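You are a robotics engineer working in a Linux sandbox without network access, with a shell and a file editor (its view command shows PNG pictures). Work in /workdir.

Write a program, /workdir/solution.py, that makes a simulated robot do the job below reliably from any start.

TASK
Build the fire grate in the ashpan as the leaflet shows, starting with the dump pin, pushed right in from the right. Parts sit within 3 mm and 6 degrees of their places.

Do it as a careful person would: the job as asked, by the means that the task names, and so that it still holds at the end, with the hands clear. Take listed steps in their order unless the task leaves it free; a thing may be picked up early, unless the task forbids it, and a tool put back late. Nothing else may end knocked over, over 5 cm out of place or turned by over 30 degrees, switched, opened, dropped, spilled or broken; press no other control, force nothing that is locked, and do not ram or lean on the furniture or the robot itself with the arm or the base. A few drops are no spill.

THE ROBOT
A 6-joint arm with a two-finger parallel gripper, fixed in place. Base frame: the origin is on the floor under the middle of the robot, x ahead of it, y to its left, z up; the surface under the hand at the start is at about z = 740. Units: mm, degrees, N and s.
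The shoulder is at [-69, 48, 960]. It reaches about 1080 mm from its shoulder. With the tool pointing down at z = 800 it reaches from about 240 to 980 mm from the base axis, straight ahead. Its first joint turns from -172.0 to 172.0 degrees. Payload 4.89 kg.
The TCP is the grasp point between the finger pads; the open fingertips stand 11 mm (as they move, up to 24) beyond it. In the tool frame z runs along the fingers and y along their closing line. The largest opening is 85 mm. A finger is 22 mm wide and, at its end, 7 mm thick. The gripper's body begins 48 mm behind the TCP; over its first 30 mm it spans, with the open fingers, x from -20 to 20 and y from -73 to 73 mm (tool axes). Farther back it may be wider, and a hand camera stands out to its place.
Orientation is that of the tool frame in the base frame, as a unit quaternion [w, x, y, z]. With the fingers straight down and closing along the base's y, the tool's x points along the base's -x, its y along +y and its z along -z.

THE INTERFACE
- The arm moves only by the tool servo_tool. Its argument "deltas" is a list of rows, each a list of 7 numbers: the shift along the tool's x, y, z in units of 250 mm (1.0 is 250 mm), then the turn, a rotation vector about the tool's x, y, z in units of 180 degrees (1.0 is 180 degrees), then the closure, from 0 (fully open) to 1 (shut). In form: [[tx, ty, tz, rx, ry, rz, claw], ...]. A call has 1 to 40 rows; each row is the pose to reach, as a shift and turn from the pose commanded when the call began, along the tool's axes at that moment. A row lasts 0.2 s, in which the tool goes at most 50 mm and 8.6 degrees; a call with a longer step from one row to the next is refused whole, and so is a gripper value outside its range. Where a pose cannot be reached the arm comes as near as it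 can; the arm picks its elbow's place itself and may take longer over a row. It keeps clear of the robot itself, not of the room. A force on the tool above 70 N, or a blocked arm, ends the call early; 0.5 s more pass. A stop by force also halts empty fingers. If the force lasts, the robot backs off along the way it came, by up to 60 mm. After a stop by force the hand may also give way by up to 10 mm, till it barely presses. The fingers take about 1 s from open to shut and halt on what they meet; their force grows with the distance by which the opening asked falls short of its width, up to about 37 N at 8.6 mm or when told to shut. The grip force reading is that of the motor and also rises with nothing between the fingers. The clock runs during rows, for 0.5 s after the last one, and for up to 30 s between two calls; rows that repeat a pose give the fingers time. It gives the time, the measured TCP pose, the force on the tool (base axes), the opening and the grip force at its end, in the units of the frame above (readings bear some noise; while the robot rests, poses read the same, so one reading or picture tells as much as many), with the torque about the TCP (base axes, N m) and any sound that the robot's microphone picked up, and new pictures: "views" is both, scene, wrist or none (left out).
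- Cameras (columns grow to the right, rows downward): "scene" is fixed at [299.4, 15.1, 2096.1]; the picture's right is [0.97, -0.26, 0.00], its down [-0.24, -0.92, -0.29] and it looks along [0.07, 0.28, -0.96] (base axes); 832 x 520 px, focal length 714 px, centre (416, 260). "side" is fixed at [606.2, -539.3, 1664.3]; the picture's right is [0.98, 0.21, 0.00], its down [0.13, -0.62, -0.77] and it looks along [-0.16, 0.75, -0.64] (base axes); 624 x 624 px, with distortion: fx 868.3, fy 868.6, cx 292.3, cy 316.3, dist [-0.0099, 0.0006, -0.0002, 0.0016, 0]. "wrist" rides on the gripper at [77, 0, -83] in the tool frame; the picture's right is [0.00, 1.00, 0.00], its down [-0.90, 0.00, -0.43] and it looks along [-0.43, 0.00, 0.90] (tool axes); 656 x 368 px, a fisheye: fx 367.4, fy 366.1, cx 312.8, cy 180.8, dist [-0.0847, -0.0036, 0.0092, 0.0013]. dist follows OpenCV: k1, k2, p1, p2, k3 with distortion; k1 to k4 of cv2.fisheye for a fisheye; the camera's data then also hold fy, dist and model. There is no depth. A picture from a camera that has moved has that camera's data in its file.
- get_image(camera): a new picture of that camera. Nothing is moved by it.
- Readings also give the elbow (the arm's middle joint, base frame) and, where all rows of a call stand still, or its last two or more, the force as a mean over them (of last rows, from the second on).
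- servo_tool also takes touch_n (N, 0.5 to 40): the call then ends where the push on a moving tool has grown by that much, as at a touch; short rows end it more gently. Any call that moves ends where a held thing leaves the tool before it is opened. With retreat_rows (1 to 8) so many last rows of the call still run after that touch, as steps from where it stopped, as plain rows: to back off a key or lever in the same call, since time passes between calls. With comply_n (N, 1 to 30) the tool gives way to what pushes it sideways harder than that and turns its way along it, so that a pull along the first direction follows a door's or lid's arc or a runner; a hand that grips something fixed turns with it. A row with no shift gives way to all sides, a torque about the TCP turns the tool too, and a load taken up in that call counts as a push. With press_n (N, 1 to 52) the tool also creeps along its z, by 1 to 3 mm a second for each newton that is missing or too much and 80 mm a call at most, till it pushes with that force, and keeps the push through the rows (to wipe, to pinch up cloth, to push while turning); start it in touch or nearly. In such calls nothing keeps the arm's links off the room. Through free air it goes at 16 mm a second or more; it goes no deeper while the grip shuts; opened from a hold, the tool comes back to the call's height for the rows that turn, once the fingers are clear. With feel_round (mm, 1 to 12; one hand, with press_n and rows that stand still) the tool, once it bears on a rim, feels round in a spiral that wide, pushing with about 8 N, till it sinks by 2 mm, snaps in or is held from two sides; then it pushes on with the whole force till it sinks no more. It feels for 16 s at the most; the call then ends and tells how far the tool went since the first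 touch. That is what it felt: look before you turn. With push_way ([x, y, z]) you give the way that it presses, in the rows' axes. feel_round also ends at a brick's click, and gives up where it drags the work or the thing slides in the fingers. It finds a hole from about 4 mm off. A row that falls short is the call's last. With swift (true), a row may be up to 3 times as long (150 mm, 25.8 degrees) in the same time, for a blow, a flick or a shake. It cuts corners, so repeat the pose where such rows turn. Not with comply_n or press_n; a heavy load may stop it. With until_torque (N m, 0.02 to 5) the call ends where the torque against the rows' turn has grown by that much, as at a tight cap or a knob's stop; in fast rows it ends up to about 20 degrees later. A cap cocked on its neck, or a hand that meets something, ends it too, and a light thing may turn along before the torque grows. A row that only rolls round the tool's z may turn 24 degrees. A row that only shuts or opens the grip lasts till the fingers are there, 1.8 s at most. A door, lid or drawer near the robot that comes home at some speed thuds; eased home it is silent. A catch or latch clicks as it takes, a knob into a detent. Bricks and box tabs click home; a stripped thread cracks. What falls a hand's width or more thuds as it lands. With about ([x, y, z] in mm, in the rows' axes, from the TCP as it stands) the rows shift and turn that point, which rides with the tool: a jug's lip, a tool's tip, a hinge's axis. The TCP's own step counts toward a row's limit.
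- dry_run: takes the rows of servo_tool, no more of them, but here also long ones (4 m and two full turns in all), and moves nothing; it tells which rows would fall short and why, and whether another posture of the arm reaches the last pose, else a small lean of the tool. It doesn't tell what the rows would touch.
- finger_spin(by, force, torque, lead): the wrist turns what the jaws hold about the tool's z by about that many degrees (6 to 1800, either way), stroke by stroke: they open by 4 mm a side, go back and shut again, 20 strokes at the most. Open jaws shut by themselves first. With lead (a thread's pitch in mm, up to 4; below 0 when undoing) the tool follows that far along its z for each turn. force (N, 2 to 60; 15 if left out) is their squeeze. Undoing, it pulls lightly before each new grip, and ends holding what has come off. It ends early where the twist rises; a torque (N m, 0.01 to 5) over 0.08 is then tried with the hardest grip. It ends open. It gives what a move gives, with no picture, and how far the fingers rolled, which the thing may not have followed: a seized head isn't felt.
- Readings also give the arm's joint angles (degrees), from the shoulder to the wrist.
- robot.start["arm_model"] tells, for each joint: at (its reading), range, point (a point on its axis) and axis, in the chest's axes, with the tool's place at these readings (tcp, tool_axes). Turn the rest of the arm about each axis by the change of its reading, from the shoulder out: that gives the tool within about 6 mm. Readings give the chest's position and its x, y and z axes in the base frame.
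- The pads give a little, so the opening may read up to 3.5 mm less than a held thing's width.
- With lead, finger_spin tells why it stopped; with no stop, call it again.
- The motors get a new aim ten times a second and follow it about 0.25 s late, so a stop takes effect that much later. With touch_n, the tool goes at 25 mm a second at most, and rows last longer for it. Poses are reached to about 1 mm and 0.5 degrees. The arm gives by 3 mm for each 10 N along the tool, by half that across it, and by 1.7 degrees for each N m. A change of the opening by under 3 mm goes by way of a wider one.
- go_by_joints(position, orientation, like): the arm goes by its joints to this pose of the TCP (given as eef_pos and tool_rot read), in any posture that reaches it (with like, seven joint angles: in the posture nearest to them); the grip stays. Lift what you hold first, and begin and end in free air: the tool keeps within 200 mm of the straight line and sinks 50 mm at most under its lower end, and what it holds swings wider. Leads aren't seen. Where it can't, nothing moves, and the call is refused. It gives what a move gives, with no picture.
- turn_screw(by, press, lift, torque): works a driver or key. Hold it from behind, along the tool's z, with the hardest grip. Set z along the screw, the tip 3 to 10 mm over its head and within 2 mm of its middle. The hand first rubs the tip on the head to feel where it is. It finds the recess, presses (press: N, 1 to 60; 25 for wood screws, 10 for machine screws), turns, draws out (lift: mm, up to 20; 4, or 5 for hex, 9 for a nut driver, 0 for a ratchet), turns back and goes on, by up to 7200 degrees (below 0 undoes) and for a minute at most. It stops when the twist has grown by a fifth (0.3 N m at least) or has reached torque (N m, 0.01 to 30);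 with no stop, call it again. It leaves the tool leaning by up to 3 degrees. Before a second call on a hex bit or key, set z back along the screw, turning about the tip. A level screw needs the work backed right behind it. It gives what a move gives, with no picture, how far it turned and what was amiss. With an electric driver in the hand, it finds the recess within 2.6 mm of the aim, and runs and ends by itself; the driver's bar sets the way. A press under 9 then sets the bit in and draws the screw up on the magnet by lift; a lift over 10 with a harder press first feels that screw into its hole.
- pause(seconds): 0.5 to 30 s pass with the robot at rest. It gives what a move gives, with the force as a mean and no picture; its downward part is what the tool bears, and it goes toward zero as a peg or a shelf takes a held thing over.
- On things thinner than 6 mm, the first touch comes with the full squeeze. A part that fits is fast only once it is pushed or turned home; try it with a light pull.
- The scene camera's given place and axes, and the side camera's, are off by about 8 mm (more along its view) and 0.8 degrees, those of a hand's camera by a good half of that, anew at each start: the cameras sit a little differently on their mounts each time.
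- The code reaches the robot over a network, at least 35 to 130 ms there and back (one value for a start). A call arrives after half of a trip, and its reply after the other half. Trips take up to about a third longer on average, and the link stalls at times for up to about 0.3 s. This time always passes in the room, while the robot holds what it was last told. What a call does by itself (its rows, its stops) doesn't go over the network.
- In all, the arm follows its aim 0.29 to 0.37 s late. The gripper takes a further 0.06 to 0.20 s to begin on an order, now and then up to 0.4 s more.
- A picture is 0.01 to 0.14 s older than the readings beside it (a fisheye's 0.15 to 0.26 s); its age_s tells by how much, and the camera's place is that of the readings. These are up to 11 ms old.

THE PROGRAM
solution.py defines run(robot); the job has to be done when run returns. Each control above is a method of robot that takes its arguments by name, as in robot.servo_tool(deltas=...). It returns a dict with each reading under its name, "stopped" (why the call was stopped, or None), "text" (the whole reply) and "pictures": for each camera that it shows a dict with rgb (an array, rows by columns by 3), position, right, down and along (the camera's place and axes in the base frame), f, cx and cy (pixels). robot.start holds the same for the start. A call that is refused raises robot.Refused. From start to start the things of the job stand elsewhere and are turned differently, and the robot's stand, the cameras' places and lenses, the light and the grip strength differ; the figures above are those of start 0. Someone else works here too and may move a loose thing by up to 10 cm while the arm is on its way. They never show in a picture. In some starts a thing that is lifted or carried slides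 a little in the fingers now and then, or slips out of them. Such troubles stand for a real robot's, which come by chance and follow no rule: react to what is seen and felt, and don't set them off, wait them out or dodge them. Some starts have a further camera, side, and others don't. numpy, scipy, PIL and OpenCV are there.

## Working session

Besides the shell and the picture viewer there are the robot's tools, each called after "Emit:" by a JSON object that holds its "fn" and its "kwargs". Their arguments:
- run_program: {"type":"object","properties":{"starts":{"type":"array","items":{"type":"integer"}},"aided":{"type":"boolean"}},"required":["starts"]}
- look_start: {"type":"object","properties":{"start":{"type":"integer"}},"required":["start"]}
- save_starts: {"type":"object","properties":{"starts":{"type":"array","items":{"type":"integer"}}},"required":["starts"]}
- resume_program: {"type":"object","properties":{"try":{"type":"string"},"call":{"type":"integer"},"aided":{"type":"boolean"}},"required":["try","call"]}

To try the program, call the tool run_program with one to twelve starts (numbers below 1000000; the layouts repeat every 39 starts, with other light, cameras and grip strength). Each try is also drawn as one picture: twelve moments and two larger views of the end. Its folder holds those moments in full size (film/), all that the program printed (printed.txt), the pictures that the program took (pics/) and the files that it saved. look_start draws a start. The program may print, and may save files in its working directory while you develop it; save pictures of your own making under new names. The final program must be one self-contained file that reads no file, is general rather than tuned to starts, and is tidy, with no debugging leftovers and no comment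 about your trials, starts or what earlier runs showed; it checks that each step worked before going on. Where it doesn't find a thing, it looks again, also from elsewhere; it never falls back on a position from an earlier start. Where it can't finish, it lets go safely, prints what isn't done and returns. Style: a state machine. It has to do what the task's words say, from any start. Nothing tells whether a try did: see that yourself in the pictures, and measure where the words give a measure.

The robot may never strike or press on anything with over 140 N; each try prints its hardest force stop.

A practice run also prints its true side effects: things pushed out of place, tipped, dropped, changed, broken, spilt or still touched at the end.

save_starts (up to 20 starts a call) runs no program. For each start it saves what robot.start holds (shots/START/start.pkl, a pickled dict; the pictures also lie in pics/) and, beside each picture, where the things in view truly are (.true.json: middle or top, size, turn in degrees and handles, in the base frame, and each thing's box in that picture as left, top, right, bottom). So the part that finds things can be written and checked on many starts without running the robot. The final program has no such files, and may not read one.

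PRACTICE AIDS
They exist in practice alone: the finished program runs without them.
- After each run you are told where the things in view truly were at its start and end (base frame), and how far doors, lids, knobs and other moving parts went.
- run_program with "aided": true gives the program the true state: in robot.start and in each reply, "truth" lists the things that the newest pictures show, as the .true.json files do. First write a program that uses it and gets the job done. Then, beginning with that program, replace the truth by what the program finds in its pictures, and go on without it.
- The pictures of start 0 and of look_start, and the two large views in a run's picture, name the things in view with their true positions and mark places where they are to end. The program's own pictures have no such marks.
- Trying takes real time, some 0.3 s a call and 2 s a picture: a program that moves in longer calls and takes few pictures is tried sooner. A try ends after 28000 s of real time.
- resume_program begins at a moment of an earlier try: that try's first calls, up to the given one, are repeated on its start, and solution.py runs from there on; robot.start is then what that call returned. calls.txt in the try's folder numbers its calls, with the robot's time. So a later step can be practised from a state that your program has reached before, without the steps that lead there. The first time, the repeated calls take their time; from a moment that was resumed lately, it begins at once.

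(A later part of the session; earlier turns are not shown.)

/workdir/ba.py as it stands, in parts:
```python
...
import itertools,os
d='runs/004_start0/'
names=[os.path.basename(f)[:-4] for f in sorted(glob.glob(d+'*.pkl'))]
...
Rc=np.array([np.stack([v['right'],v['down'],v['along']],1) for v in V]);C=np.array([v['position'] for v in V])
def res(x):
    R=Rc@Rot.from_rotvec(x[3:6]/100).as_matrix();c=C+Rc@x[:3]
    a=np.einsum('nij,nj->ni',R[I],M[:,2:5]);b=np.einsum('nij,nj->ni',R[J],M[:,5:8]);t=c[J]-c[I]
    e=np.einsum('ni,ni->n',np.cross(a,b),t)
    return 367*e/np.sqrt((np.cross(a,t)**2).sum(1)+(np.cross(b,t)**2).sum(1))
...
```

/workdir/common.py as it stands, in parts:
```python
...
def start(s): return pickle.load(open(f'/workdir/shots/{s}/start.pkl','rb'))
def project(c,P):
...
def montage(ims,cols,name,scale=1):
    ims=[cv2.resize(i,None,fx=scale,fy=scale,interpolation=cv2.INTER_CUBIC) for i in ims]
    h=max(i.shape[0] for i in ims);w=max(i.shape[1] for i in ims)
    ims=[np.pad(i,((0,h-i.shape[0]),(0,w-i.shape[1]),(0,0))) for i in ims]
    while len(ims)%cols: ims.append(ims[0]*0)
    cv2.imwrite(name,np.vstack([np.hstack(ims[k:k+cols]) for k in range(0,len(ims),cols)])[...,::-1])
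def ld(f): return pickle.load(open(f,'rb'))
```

```bash
cd /workdir; grep -v -E '^(chest|elbow|joint a|tool_rot|moment|finger_f)' runs/005_start0/printed.txt | cut -c1-200| head -95; python3 - <<'E'
from common import *
d='runs/005_start0/'
montage([ld(d+f'side{k}.pkl')['rgb'][:400,100:500] for k in range(4)],4,'v/a.png',1.2)
E
```

```text
p00 [518.7  454.4  881.95] [-0.5   0.8   0.65] [ 0.23 -0.01  0.16] [-0.4   0.7   0.85] [ 0.27 -0.11  0.17] [-0.4   0.7   0.85] [ 0.27 -0.11  0.17]
taken ['stopped', 'text', 'taken', 'truth', 'pictures']
p01 [428.07 363.77 825.18] [-1.07  0.23  0.42] [-0.06 -0.04  0.05] [-1.07  0.33  0.32] [-0.06 -0.04  0.05] [-1.07  0.33  0.32] [-0.06 -0.04  0.05]
p02 [458.94 394.64 842.01] [-0.14  1.26 -2.01] [ 0.04 -0.17  0.12] [-0.14  1.26 -1.81] [ 0.04 -0.17  0.12] [-0.14  1.26 -1.81] [ 0.04 -0.17  0.12]
p03 [411.27 402.28 840.57] [-1.37 -1.38 -0.67] [0.21 0.05 0.15] [-1.27 -1.28 -0.47] [0.21 0.05 0.15] [-1.27 -1.28 -0.47] [0.21 0.05 0.15]
p04 [413.54 448.26 831.68] [-0.24  0.84 -1.28] [ 0.07 -0.02 -0.1 ] [-0.24  0.94 -2.08] [ 0.07 -0.02 -0.1 ] [-0.24  0.94 -2.08] [ 0.07 -0.02 -0.1 ]
p05 [471.39 517.69 842.41] [-0.29  0.01 -0.51] [ 0.07 -0.02 -0.1 ] [-0.19 -0.09 -0.31] [ 0.07 -0.02 -0.1 ] [-0.19 -0.09 -0.31] [ 0.07 -0.02 -0.1 ]
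p06 [490.59 434.85 868.22] [-0.89 -0.25 -0.62] [-0.17 -0.12  0.01] [-0.89 -0.35 -0.52] [-0.17 -0.12  0.01] [-0.89 -0.35 -0.52] [-0.17 -0.12  0.01]
r0 [376.39 492.48 826.86] [-0.69 -0.68 -0.76] [ 0.11 -0.11 -0.13] [-0.79 -0.68 -0.66] [ 0.11 -0.11 -0.13] [-0.79 -0.68 -0.66] [ 0.11 -0.11 -0.13]
r1 [307.47 469.45 811.68] [-0.57 -0.35 -1.18] [-0.1   0.12 -0.03] [-0.57 -0.25 -0.98] [-0.1   0.12 -0.03] [-0.57 -0.25 -0.98] [-0.1   0.12 -0.03]
r2 [208.48 568.44 811.68] [-0.28 -0.24 -0.98] [-0.1   0.12 -0.03] [-0.28 -0.34 -0.98] [-0.1   0.12 -0.03] [-0.28 -0.34 -0.98] [-0.1   0.12 -0.03]
r3 [274.38 634.35 824.65] [-0.08 -0.95 -1.25] [ 0.03 -0.03  0.05] [-0.18 -0.95 -1.05] [ 0.03 -0.03  0.05] [-0.18 -0.95 -1.05] [ 0.03 -0.03  0.05]
r4 [350.2  506.2  835.64] [-0.9   0.7   1.16] [ 0.05  0.12 -0.09] [-0.9   0.7   1.36] [ 0.05  0.12 -0.09] [-0.9   0.7   1.36] [ 0.05  0.12 -0.09]
a0 [ 85.68 635.32 821.94] [ 1.62 -2.12  0.76] [0.09 0.18 0.05] [ 1.62 -2.12  0.96] [0.25 0.18 0.05] [ 1.62 -2.12  0.96] [0.25 0.18 0.05]
a1 [ 52.01 603.88 823.15] [-1.31  0.72  2.25] [ 0.11  0.06 -0.  ] [-1.21  0.82  2.15] [ 0.11  0.17 -0.  ] [-1.21  0.82  2.15] [ 0.11  0.17 -0.  ]
a2 [ 81.14 570.36 823.15] [0.56 0.44 0.95] [0.01 0.03 0.07] [0.56 0.34 1.05] [ 0.01  0.07 -0.09] [0.56 0.34 1.05] [ 0.01  0.07 -0.09]
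a3 [116.97 599.34 821.94] [ 0.33 -1.04 -0.74] [ 0.12  0.04 -0.14] [ 0.33 -1.04 -0.64] [ 0.12  0.04 -0.14] [ 0.33 -1.04 -0.64] [ 0.12  0.04 -0.14]
b0 [389.76 418.59 806.94] [0.44 0.31 1.36] [-0.49 -0.37 -0.06] [-0.06  0.71  1.26] [-0.43 -0.47 -0.04] [-0.06  0.71  1.26] [-0.43 -0.47 -0.04]
b1 [401.13 261.36 812.41] [-0.83  1.04 -1.21] [ 0.19  0.21 -0.09] [-0.83  1.04 -1.11] [ 0.19  0.21 -0.09] [-0.83  1.04 -1.11] [ 0.19  0.21 -0.09]
p07 [466.58 346.97 840.57] [-0.78 -0.37 -0.77] [ 0.05 -0.01  0.08] [-0.78 -0.37 -0.57] [ 0.05 -0.01  0.08] [-0.78 -0.37 -0.57] [ 0.05 -0.01  0.08]
p08 [512.56 349.24 831.68] [ 0.64 -0.54 -0.58] [-0.18  0.06 -0.08] [ 0.54 -0.54 -0.58] [-0.18  0.06 -0.08] [ 0.54 -0.54 -0.58] [-0.18  0.06 -0.08]
p09 [578.39 410.69 844.22] [-0.19  0.21 -1.02] [0.04 0.1  0.12] [-0.09  0.11 -0.82] [0.15 0.05 0.1 ] [-0.09  0.11 -0.82] [0.15 0.05 0.1 ]
p10 [499.15 426.29 868.22] [-0.35  0.01  0.58] [-0.19  0.14 -0.01] [-0.45  0.01  0.68] [-0.19  0.14 -0.01] [-0.45  0.01  0.68] [-0.19  0.14 -0.01]
p11 [527.86 451.78 877.82] [-0.76 -0.18  0.58] [-0.   -0.14 -0.11] [-0.76 -0.18  0.68] [-0.   -0.14 -0.11] [-0.76 -0.18  0.68] [-0.   -0.14 -0.11]
p12 [455.27 401.29 877.88] [0.13 0.81 0.12] [ 0.    0.05 -0.05] [0.13 0.81 0.22] [ 0.    0.05 -0.05] [0.13 0.81 0.22] [ 0.    0.05 -0.05]
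c0 [633.13 300.13 810.18] [-1.23  0.27 -0.78] [0.14 0.04 0.11] [-1.23  0.27 -0.48] [0.14 0.04 0.11] [-1.23  0.27 -0.48] [0.14 0.04 0.11]
c1 [683.31 350.31 830.86] [ 0.39 -0.71  0.24] [-0.1  -0.17  0.03] [ 0.49 -0.71  0.44] [-0.1  -0.17  0.03] [ 0.49 -0.71  0.44] [-0.1  -0.17  0.03]
c2 [696.38 363.38 836.68] [ 0.42 -0.98 -0.98] [-0.07 -0.02  0.1 ] [ 0.42 -0.98 -0.78] [-0.07 -0.02  0.1 ] [ 0.42 -0.98 -0.78] [-0.07 -0.02  0.1 ]
c3 [706.97 345.74 852.64] [-0.67 -0.34 -0.44] [-0.09 -0.03  0.15] [-0.57 -0.34 -0.34] [-0.09 -0.03  0.15] [-0.57 -0.34 -0.34] [-0.09 -0.03  0.15]
c4 [654.88 369.55 846.95] [-0.38  0.95  0.45] [-0.01 -0.13  0.04] [-0.38  0.85  0.55] [-0.01 -0.13  0.04] [-0.38  0.85  0.55] [-0.01 -0.13  0.04]
d0 [540.82 207.82 801.68] [ 1.28  1.38 -0.58] [-0.05 -0.01  0.  ] [ 1.18  1.38 -0.48] [-0.05 -0.01  0.  ] [ 1.18  1.38 -0.48] [-0.05 -0.01  0.  ]
d1 [555.55 214.33 803.5 ] [-0.45 -0.53 -0.8 ] [ 0.26 -0.03 -0.04] [-0.55 -0.53 -0.7 ] [ 0.26 -0.03 -0.04] [-0.55 -0.53 -0.7 ] [ 0.26 -0.03 -0.04]
d2 [589.11 283.46 811.94] [-1.21  0.94 -0.84] [-0.09 -0.05  0.2 ] [-1.21  1.04 -0.74] [-0.09 -0.05  0.2 ] [-1.21  1.04 -0.74] [-0.09 -0.05  0.2 ]
0 85.1 0.1
0.3 59.2 0.0
0.5 42.5 0.2
0.7 25.4 0.0
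0.85 12.1 0.1
1 0.0 27.4
STOP stopped in row 13: the force on the tool changed by as much as was asked; the commanded pose now lies on the row's line, as far along as the tool got
1 clock: 224.6
eef_pos: [247.4, 324.4, 763.7]
contact_force: [0.4, 0.3, 0.4]
opening: 0.0
joints allow a turn about the tool's z of: [180.0, -170.0]
stopped in row 13: the force on the tool changed by as much as was asked; the commanded pose now lies on the row's line, as far along as the tool got
clock: 226.2
eef_pos: [247.4, 324.3, 763.7]
contact_force: [0.3, 0.1, 0.4]
mean force: [-0.05, -0.15, -0.05]
opening: 0.0
[-0.2 -0.2  0.5] [-0.11 -0.04  0.  ]
STOP stopped in row 12: the force on the tool changed by as much as was asked; the commanded pose now lies on the row's line, as far along as the tool got
0.8 clock: 232.9
eef_pos: [247.1, 324.3, 764.1]
contact_force: [-0.1, -0.3, 0.5]
opening: 16.8
joints allow a turn about the tool's z of: [180.0, -170.0]
stopped in row 12: the force on the tool changed by as much as was asked; the commanded pose now lies on the row's line, as far along as the tool got
clock: 234.5
eef_pos: [247.2, 324.3, 764.1]
contact_force: [0.0, -0.9, 0.7]
mean force: [0.05, 0.03, 0.1]
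opening: 16.8
[ 1.5 -0.1  0.3] [0. 0. 0.]
STOP stopped in row 14: the force on the tool changed by as much as was asked; the commanded pose now lies on the row's line, as far along as the tool got
0.6 clock: 241.4
eef_pos: [247.7, 325.2, 763.1]
contact_force: [-0.2, -1.6, -0.4]
opening: 34.1
joints allow a turn about the tool's z of: [180.0, -170.0]
stopped in row 14: the force on the tool changed by as much as was asked; the commanded pose now lies on the row's line, as far along as the tool got
clock: 243.0
eef_pos: [247.7, 325.2, 763.1]
contact_force: [-0.2, -0.2, 0.2]
mean force: [-0.14, -0.27, 0.25]
opening: 34.1
[-0.1 -0.1  0.3] [0. 0. 0.]
STOP stopped in row 19: the force on the tool changed by as much as was asked; the commanded pose now lies on the row's line, as far along as the tool got
0.0 clock: 251.1
eef_pos: [247.3, 323.1, 750.8]
contact_force: [0.2, -0.2, 1.2]
opening: 85.4
joints allow a turn about the tool's z of: [180.0, -160.0]
stopped in row 19: the force on the tool changed by as much as was asked; the commanded pose now lies on the row's line, as far along as the tool got
clock: 252.7
eef_pos: [247.3, 323.1, 750.8]
contact_force: [-0.7, -0.7, 0.7]
mean force: [-0.21, 0.01, 0.58]
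opening: 85.4
[ 0.2  1.3 -0.7] [0.11 0.04 0.  ]
```

View /workdir/v/a.png

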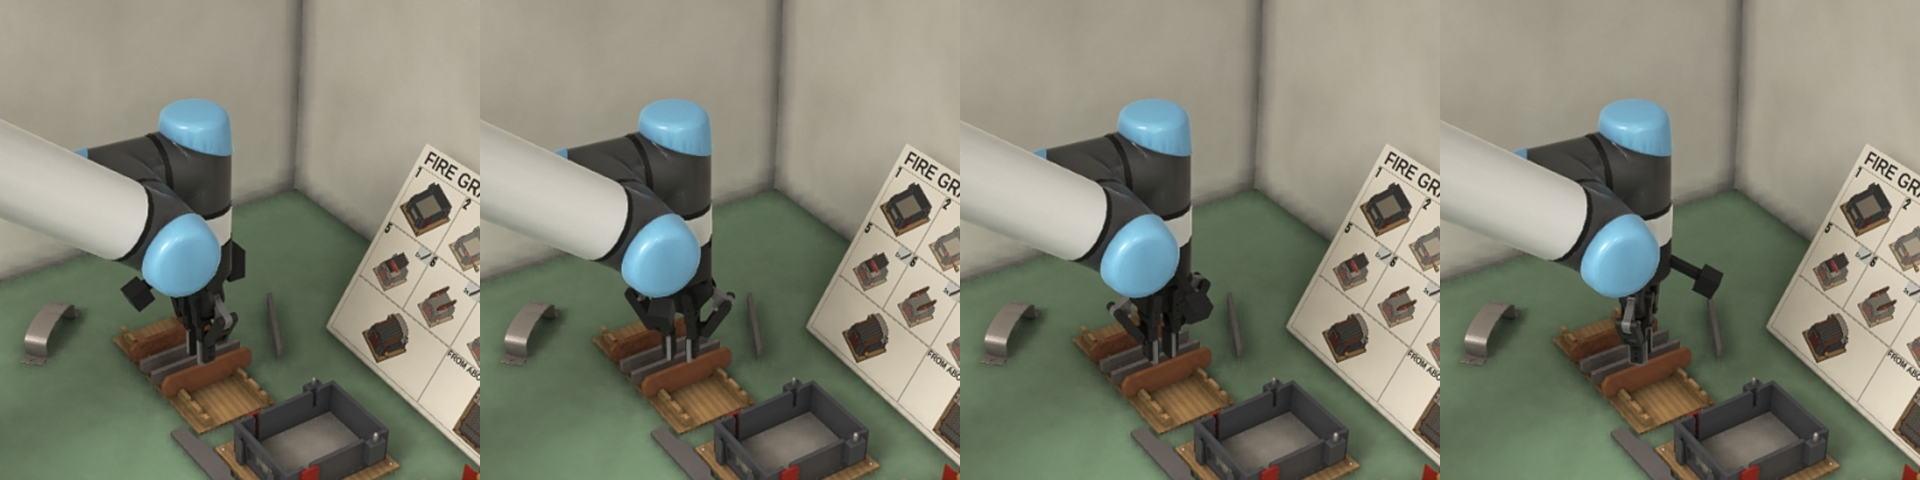

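```bash
cd /workdir
sed -i "s#runs/004_start0/#runs/005_start0/#; s#\*\.pkl#[pabcdr][0-9]*.pkl#" ba.py; python3 ba.py | tail -38 | head -14
```

```text
[ 75.83  -0.48 -83.79] [ 1.300e-03 -9.034e-01 -4.288e-01  1.000e+00  1.000e-03  6.000e-04
 -1.000e-04 -4.289e-01  9.033e-01]
[ 0.07  2.05 12.55 -0.36  0.1   0.06] 5913 0.23558261457804835 46.46800255687741
[ 0.07  2.05 12.91 -0.29  0.12  0.06] 5913 0.23845763571790968 46.62874533044648
[ 0.07  2.05 13.   -0.28  0.13  0.05] 5913 0.23811939793674952 46.61561011336867
[ 0.07  2.05 13.01 -0.28  0.13  0.05] 5913 0.2382885168273296 46.618071050760946
a0 17 0.15
a1 24 0.46
a2 10 1.11
a3 18 0.16
b0 73 0.58
b1 13 1.66
c0 108 0.31
c1 126 0.32
```

```bash
cd /workdir; python3 - <<'E'
from common import *
import os
from scipy.spatial.transform import Rotation as Rot
np.set_printoptions(precision=2,suppress=True,linewidth=170)
a=np.arctan2(0.4308,0.9025)
M=np.array([[0,1,0],[-np.cos(a),0,-np.sin(a)],[-np.sin(a),0,np.cos(a)]]).T
for f in sorted(glob.glob('runs/005_start0/[pabcdrg][0-9]*.pkl')):
    v=ld(f);Rc=np.stack([v['right'],v['down'],v['along']],1);Rt=Rc@M.T
    print(os.path.basename(f),v['p'],Rt.T@(v['position']-v['p']),v['position']-Rt@[77,0,-83]-v['p'],Rot.from_matrix(Rt@v['R'].T).as_rotvec(degrees=True))
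print()
for s in range(0,39,3):
    o=start(s);v=o['pictures']['wrist'];Rc=np.stack([v['right'],v['down'],v['along']],1);q=o['tool_rot'];R=Rot.from_quat([*q[1:],q[0]]).as_matrix()
    print(s,o['eef_pos'],R.T@(v['position']-o['eef_pos']),Rot.from_matrix(R.T@Rc@M.T).as_rotvec(degrees=True),v['f'],v['fy'],v['cx'],v['cy'],v['dist']*100,v['rgb'].shape,v['model'],np.array(o['arm_model']['tcp'])+o['chest position']-o['eef_pos'])
E
```

```text
a0.pkl [ 87.3 633.2 822.9] [ 76.79   0.35 -84.04] [-0.3   0.66  0.85] [-0.05 -0.06  0.01]
a1.pkl [ 50.8 604.7 825.3] [ 76.9    0.4  -83.79] [-0.26  0.41  0.75] [ 0.05 -0.01  0.08]
a2.pkl [ 81.7 570.7 824.2] [ 75.66   0.46 -83.56] [-0.39  0.92  1.14] [-0.02 -0.01  0.08]
a3.pkl [117.3 598.3 821.3] [ 77.49   0.59 -83.6 ] [-0.15  0.59  0.75] [ 0.05 -0.08  0.02]
b0.pkl [389.7 419.3 808.2] [ 76.9    0.46 -83.9 ] [-0.1   0.67  0.77] [-0.03  0.05 -0.03]
b1.pkl [400.3 262.4 811.3] [ 76.01  -0.37 -83.63] [-0.36  0.56  1.04] [-0.02 -0.12  0.07]
c0.pkl [631.9 300.4 809.7] [ 76.29   0.83 -83.89] [-0.53  0.62  1.13] [-0.02 -0.08  0.  ]
c1.pkl [683.8 349.6 831.3] [ 76.91   0.95 -83.68] [-0.62  0.74  0.67] [-0.    0.03  0.13]
c2.pkl [696.8 362.4 835.9] [ 76.4    0.97 -83.83] [-0.63  0.76  1.  ] [-0.02 -0.02 -0.01]
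c3.pkl [706.4 345.4 852.3] [ 76.08  -0.46 -83.84] [-0.1   0.73  1.11] [ 0.01 -0.1  -0.07]
c4.pkl [654.5 370.4 847.5] [ 76.68   0.   -83.98] [-0.51  0.5   0.74] [-0.03 -0.06 -0.03]
d0.pkl [542.  209.2 801.2] [ 76.38   0.69 -83.73] [-0.36  0.63  0.94] [ 0.02  0.01 -0.04]
d1.pkl [555.  213.8 802.8] [ 75.8   -0.24 -83.67] [-0.47  0.81  1.04] [-0.06 -0.11 -0.05]
d2.pkl [587.9 284.5 811.2] [ 76.62   0.34 -84.07] [-0.19  0.85  0.8 ] [0.02 0.05 0.06]
g0.pkl [246.8 324.8 898.6] [ 76.87   0.8  -83.99] [-0.47  0.65  0.99] [0.04 0.05 0.03]
g100.pkl [246.8 324.8 898.6] [ 76.88   0.79 -83.99] [-0.46  0.65  0.99] [-0.07  0.    0.02]
g30.pkl [246.8 324.8 898.6] [ 76.87   0.79 -83.99] [-0.46  0.65  0.99] [0.04 0.04 0.02]
g50.pkl [246.8 324.8 898.6] [ 76.87   0.79 -83.99] [-0.46  0.65  0.99] [0.04 0.04 0.02]
g70.pkl [246.8 324.8 898.6] [ 76.88   0.79 -83.99] [-0.46  0.65  0.99] [0.04 0.05 0.02]
g85.pkl [246.8 324.8 898.6] [ 76.88   0.79 -83.99] [-0.46  0.65  0.99] [-0.07  0.    0.02]
p00.pkl [518.3 455.1 882.8] [ 77.1    0.55 -83.98] [-0.16  0.63  0.93] [-0.06  0.11 -0.06]
p01.pkl [427.  364.1 825.5] [ 76.06   0.74 -83.95] [-0.36  0.69  1.32] [0.03 0.   0.01]
p02.pkl [458.8 395.9 840.2] [ 77.09   0.5  -83.73] [-0.28  0.42  0.71] [ 0.04 -0.02  0.04]
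p03.pkl [410.  401.  840.1] [ 76.96   0.69 -83.72] [-0.19  0.7   0.71] [ 0.05  0.04 -0.01]
p04.pkl [413.3 449.2 829.6] [ 77.1   -0.04 -83.58] [-0.29  0.26  0.44] [ 0.   -0.04 -0.06]
p05.pkl [471.2 517.6 842.1] [ 77.03   0.03 -83.86] [-0.3   0.35  0.73] [ 0.03 -0.05 -0.06]
p06.pkl [489.7 434.5 867.7] [ 77.98   0.46 -83.75] [-0.27  0.91  0.91] [ 0.11 -0.03 -0.07]
p07.pkl [465.8 346.6 840. ] [ 76.02   0.25 -83.49] [-0.24  0.75  0.79] [ 0.02 -0.04 -0.03]
p08.pkl [513.1 348.7 831.1] [ 76.12  -0.21 -83.28] [-0.29  0.6   0.68] [ 0.08 -0.11  0.03]
p09.pkl [578.3 410.8 843.4] [ 75.88  -0.14 -83.23] [-0.56  0.75  0.68] [-0.03 -0.11 -0.01]
p10.pkl [498.7 426.3 868.9] [ 76.68  -0.58 -83.77] [0.08 0.73 0.68] [ 0.1  -0.02 -0.03]
p11.pkl [527.1 451.6 878.5] [ 76.61  -0.72 -83.43] [-0.36  0.73  0.46] [ 0.09 -0.02 -0.03]
p12.pkl [455.4 402.1 878.1] [ 76.81  -0.69 -83.91] [-0.42  0.66  0.87] [ 0.02 -0.13  0.05]
r0.pkl [375.6 491.8 826.2] [ 77.6    0.34 -83.33] [-0.1   0.58  0.49] [0.02 0.06 0.01]
r1.pkl [306.9 469.2 810.7] [ 76.22   0.58 -83.8 ] [-0.22  0.6   1.08] [-0.   -0.08  0.01]
r2.pkl [208.2 568.1 810.7] [ 76.26   0.56 -83.75] [-0.2   0.61  1.01] [ 0.02 -0.08  0.  ]
r3.pkl [274.2 633.4 823.6] [ 77.08   0.55 -83.91] [-0.23  0.55  0.9 ] [ 0.09 -0.03 -0.08]
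r4.pkl [349.3 506.9 837. ] [ 75.9   -0.04 -83.46] [-0.31  0.76  0.88] [-0.01 -0.09  0.04]

0 [79.5, 433.6, 1007.2] [ 77.2   0.6 -83.9] [-0.05 -0.   -0.01] 367.4 366.1 312.8 180.8 [-8.47 -0.36  0.92  0.13] (368, 656, 3) fisheye [-0.3 -0.1  0.1]
3 [468.6, -363.8, 1107.0] [ 77.1  -0.7 -83.9] [ 0.04  0.09 -0.05] 367.4 366.1 312.8 180.8 [-8.47 -0.36  0.92  0.13] (368, 656, 3) fisheye [ 0.1 -0.3 -0.3]
6 [471.7, -228.5, 1101.5] [ 77.17   0.59 -83.65] [-0.06 -0.05  0.12] 367.4 366.1 312.8 180.8 [-8.47 -0.36  0.92  0.13] (368, 656, 3) fisheye [ 0.4 -0.2  0.1]
9 [618.4, 154.7, 1037.7] [ 76.67  -1.12 -84.14] [-0.06  0.04 -0.07] 367.4 366.1 312.8 180.8 [-8.47 -0.36  0.92  0.13] (368, 656, 3) fisheye [-0.1  0.   0.1]
12 [559.7, -31.5, 1107.4] [ 77.1   0.9 -83.9] [-0.03 -0.04  0.02] 367.4 366.1 312.8 180.8 [-8.47 -0.36  0.92  0.13] (368, 656, 3) fisheye [ 0.3  0.1 -0.2]
15 [530.7, 105.1, 1087.2] [ 76.8  -0.8 -83.9] [-0.02  0.07  0.08] 367.4 366.1 312.8 180.8 [-8.47 -0.36  0.92  0.13] (368, 656, 3) fisheye [0.1 0.  0. ]
18 [343.0, 366.1, 1064.2] [ 77.    0.7 -84.1] [0.06 0.02 0.06] 367.4 366.1 312.8 180.8 [-8.47 -0.36  0.92  0.13] (368, 656, 3) fisheye [ 0.1 -0.  -0.2]
21 [457.9, 237.3, 1075.7] [ 76.43   0.   -83.85] [-0.07  0.15 -0.06] 367.4 366.1 312.8 180.8 [-8.47 -0.36  0.92  0.13] (368, 656, 3) fisheye [ 0.1  0.  -0.1]
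24 [304.9, 546.6, 1102.7] [ 76.4  -0.1 -83.6] [-0.04  0.05  0.08] 367.4 366.1 312.8 180.8 [-8.47 -0.36  0.92  0.13] (368, 656, 3) fisheye [0.1 0.2 0. ]
27 [261.5, 510.1, 1114.4] [ 76.8  -0.8 -84.1] [-0.05  0.06 -0.07] 367.4 366.1 312.8 180.8 [-8.47 -0.36  0.92  0.13] (368, 656, 3) fisheye [ 0.  -0.2  0.2]
30 [30.6, 613.0, 1101.0] [ 77.5   0.1 -83.8] [ 0.03 -0.01  0.02] 367.4 366.1 312.8 180.8 [-8.47 -0.36  0.92  0.13] (368, 656, 3) fisheye [0.1 0.3 0. ]
33 [420.2, 418.9, 1076.5] [ 77.3  -0.9 -83.9] [0.02 0.05 0.02] 367.4 366.1 312.8 180.8 [-8.47 -0.36  0.92  0.13] (368, 656, 3) fisheye [ 0.  -0.2 -0.1]
36 [35.7, 612.8, 1042.7] [ 77.3   0.4 -83.8] [-0.01  0.07  0.02] 367.4 366.1 312.8 180.8 [-8.47 -0.36  0.92  0.13] (368, 656, 3) fisheye [ 0.3  0.1 -0.1]
```

```bash
cd /workdir; cat >> ba.py <<'E'
print('----')
a=np.arctan2(0.4308,0.9025)
M0=np.array([[0,1,0],[-np.cos(a),0,-np.sin(a)],[-np.sin(a),0,np.cos(a)]]).T
keep=abs(r)<2;M=M[keep];I=I[keep];J=J[keep]
Rc0=Rc.copy();C0=C.copy()
Rt=np.array([v['R'] for v in V]);Rc1=Rt@M0;C1=np.array([v['p'] for v in V])+Rt@np.array([77,0,-83.])
for nm,(w1,w2) in dict(cam=(0,0),eef=(1,1),mean=(.5,.5),eefp=(1,0),eefR=(0,1)).items():
    C=C0*(1-w1)+C1*w1;Rc=Rc0*(1-w2)+Rc1*w2
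    x=least_squares(res,np.array([0,2,13,-.3,.1,0]),loss='cauchy',f_scale=.4).x;r=res(x)
    print(nm,x.round(2),np.median(abs(r)).round(3),np.mean(np.minimum(abs(r),1)).round(3))
E
python3 ba.py | tail -6
```

```text
----
cam [ 0.07  2.05 13.02 -0.28  0.13  0.05] 0.293 0.38
eef [ 0.26  1.74 13.21 -0.29  0.06  0.02] 0.333 0.413
mean [ 0.06  1.94 13.1  -0.27  0.12  0.03] 0.268 0.372
eefp [ 3.000e-02  2.170e+00  1.302e+01 -2.700e-01  1.400e-01  1.000e-02] 0.329 0.411
eefR [ 0.08  1.69 13.17 -0.28  0.1   0.02] 0.341 0.425
```

```bash
cd /workdir; cat > meas.py <<'E'
from common import *
from scipy.spatial.transform import Rotation as Rot
np.set_printoptions(precision=2,suppress=True,linewidth=170)
a=np.arctan2(0.4308,0.9025)
M0=np.array([[0,1,0],[-np.cos(a),0,-np.sin(a)],[-np.sin(a),0,np.cos(a)]]).T
X=np.array([0.06,1.94,13.1,-0.27,0.12,0.03])
K=Rot.from_euler('z',-45,degrees=True).as_matrix();O=np.array([707,374,740.])+K@[-190,-110,0]
def view(n,d='runs/005_start0/'):
    v=ld(d+n+'.pkl');Rc=(np.stack([v['right'],v['down'],v['along']],1)+v['R']@M0)/2
    C=(v['position']-[-.3,.65,.8]+v['p']+v['R']@[77,0,-83.])/2
    C=C+Rc@X[:3];Rc=Rc@Rot.from_rotvec(X[3:]/100).as_matrix()
    C=K.T@(C-O);Rc=K.T@Rc
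    return dict(v,position=C,right=Rc[:,0],down=Rc[:,1],along=Rc[:,2])
def plane(v,axis,val,ur,vr,s=6,gamma=.7,origin=(0,0,0),yaw=0):
    U,V=np.meshgrid(np.arange(ur[0],ur[1],1/s),np.arange(vr[1],vr[0],-1/s));Z=U*0+val
    P=np.stack({'z':(U,V,Z),'y':(U,Z,V),'x':(Z,U,V)}[axis],-1)@Rot.from_euler('z',yaw,degrees=True).as_matrix().T+origin
    uv=project(v,P).astype(np.float32);im=cv2.remap(v['rgb'],uv[...,0],uv[...,1],cv2.INTER_CUBIC)
    im=(255*(im/255.)**gamma).astype(np.uint8)
    for u in range(int(np.ceil(ur[0]/10))*10,ur[1],10):
        cv2.putText(im,str(u),(int((u-ur[0])*s)-8,12),0,.4,(0,0,255),1)
        for w in range(int(np.ceil(vr[0]/10))*10,vr[1],10):
            cv2.drawMarker(im,(int(round((u-ur[0])*s)),int(round((vr[1]-w)*s))),(255,255,0),0,5)
            cv2.putText(im,str(w),(0,int((vr[1]-w)*s)+4),0,.4,(0,0,255),1)
    return im
E
python3 - <<'E'
from meas import *
montage([plane(view(n),'z',56,(-85,85),(-100,95),5) for n in ('p00','p10')],2,'v/a.png')
E
```

```text
(no output)
```

View /workdir/v/a.png

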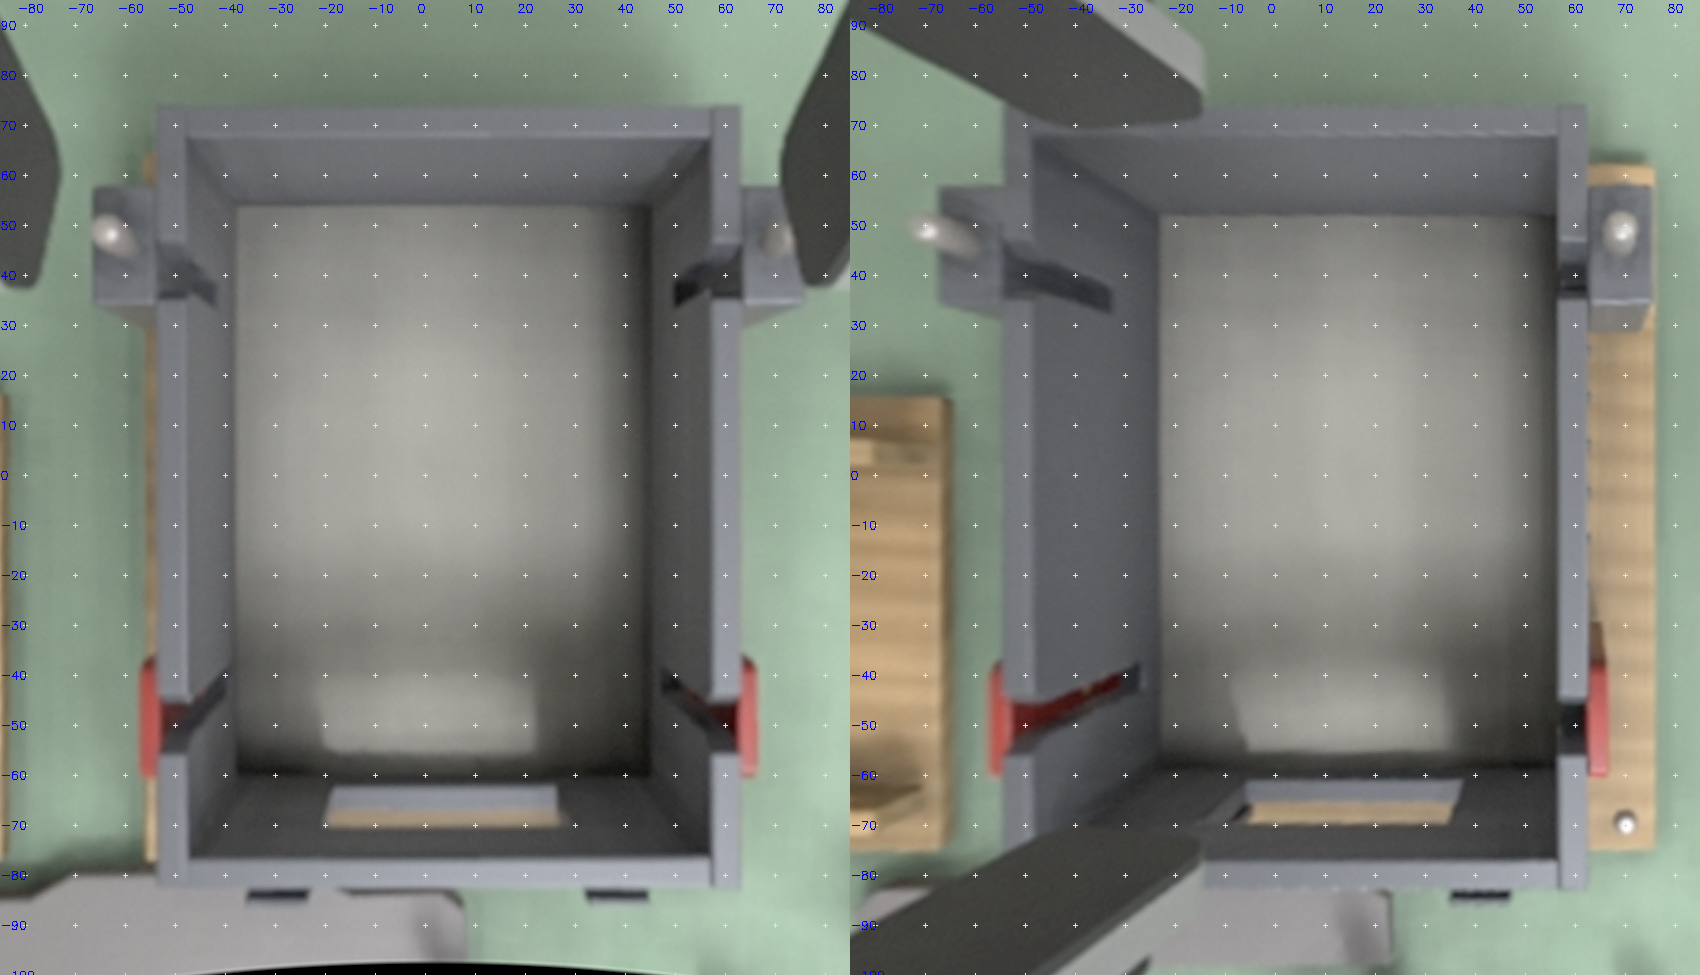

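```bash
cd /workdir; sed -i 's/K@\[-190,-110,0\]/K@[-185.5,-114.5,0]/' meas.py; python3 - <<'E'
from meas import *
montage([plane(view('p08'),'x',61,(-95,5),(-5,75),6),plane(view('p08'),'x',-52,(-95,5),(-5,75),6),plane(view('p09'),'x',64,(0,100),(-5,85),6),
plane(view('p01'),'y',-78,(-75,25),(-5,75),6),plane(view('p01'),'y',-86,(-25,75),(-5,75),6),plane(view('p02'),'z',46,(-50,50),(-110,-30),6),
plane(view('p04'),'x',52,(-95,5),(-5,75),6),plane(view('p09'),'x',-52,(0,100),(-5,85),6),plane(view('p07'),'x',40,(-110,-10),(-5,75),6)],3,'v/a.png')
E
```

```text
(no output)
```

View /workdir/v/a.png

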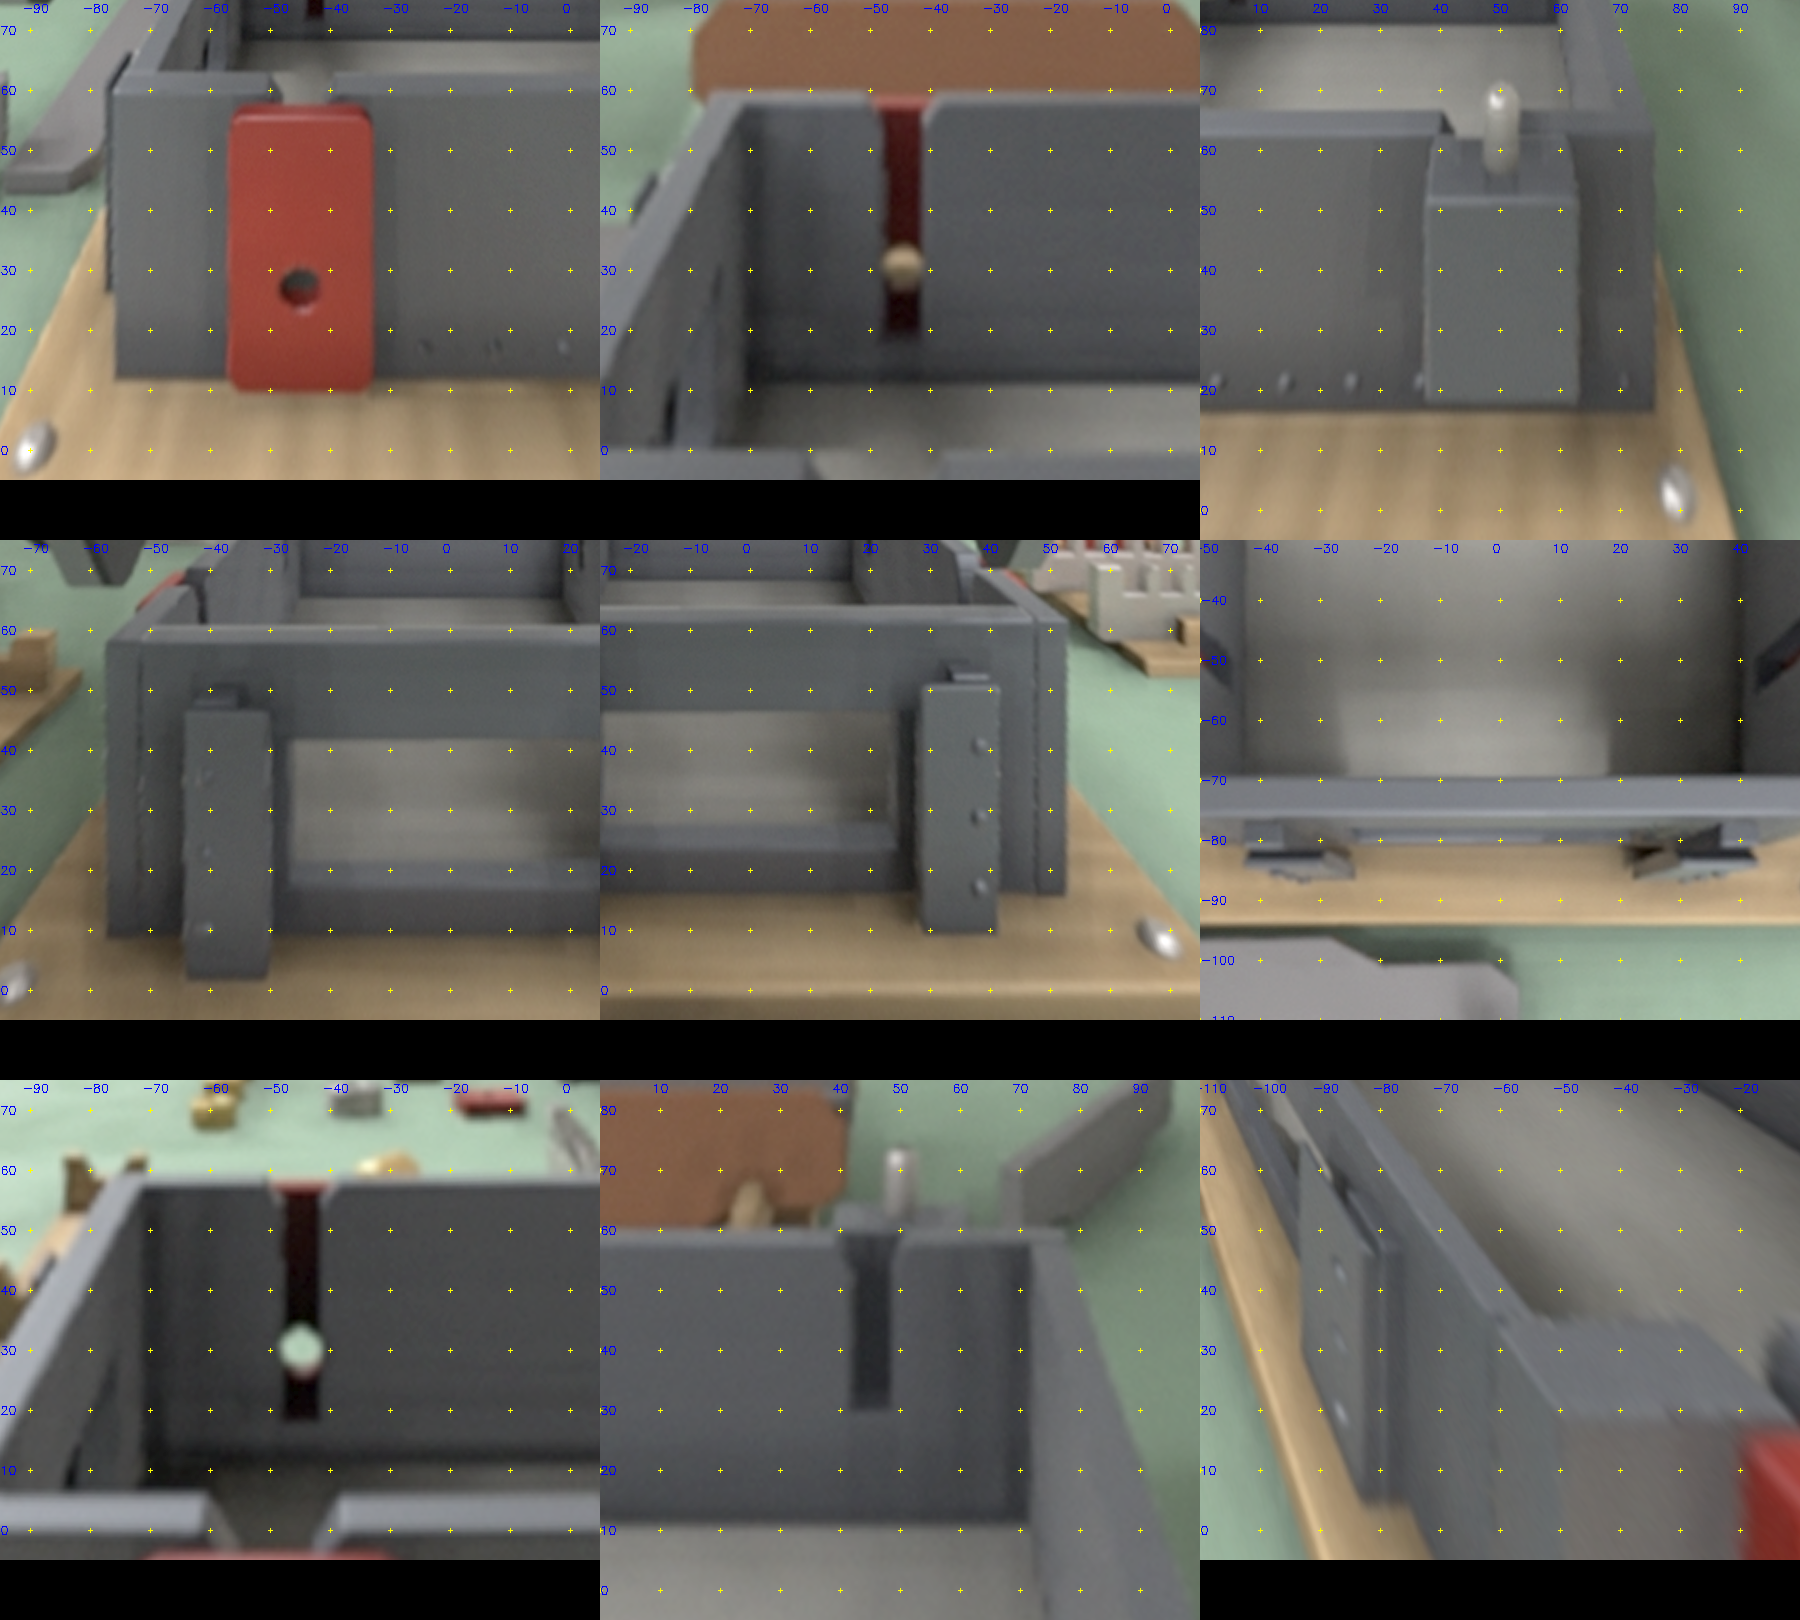

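```bash
cd /workdir; python3 - <<'E'
from meas import *
b=K.T@(np.array([371,391,740])-O); ar=K.T@(np.array([83,602,740])-O); pn=K.T@(np.array([585,249,740])-O);print(b,ar,pn)
montage([plane(view('c0'),'y',27,(115,255),(-5,50),6),plane(view('c2'),'y',118,(115,255),(0,80),6),
plane(view('c3'),'x',185,(10,150),(0,80),6),plane(view('c4'),'z',6,(115,255),(10,145),4),
plane(view('b0'),'z',7,(-75,75),(-25,25),5.6,origin=b,yaw=22+90),plane(view('b0'),'z',7,(-75,75),(-25,25),5.6,origin=b,yaw=22-90),
plane(view('r4'),'x',-186,(-110,40),(0,60),5.6),plane(view('r1'),'y',-83,(-230,-90),(-5,50),6)],2,'v/a.png')
E
```

```text
[ -64.11 -111.07    0.  ] [-416.95 -165.51    0.  ] [187.62 -60.16   0.  ]
```

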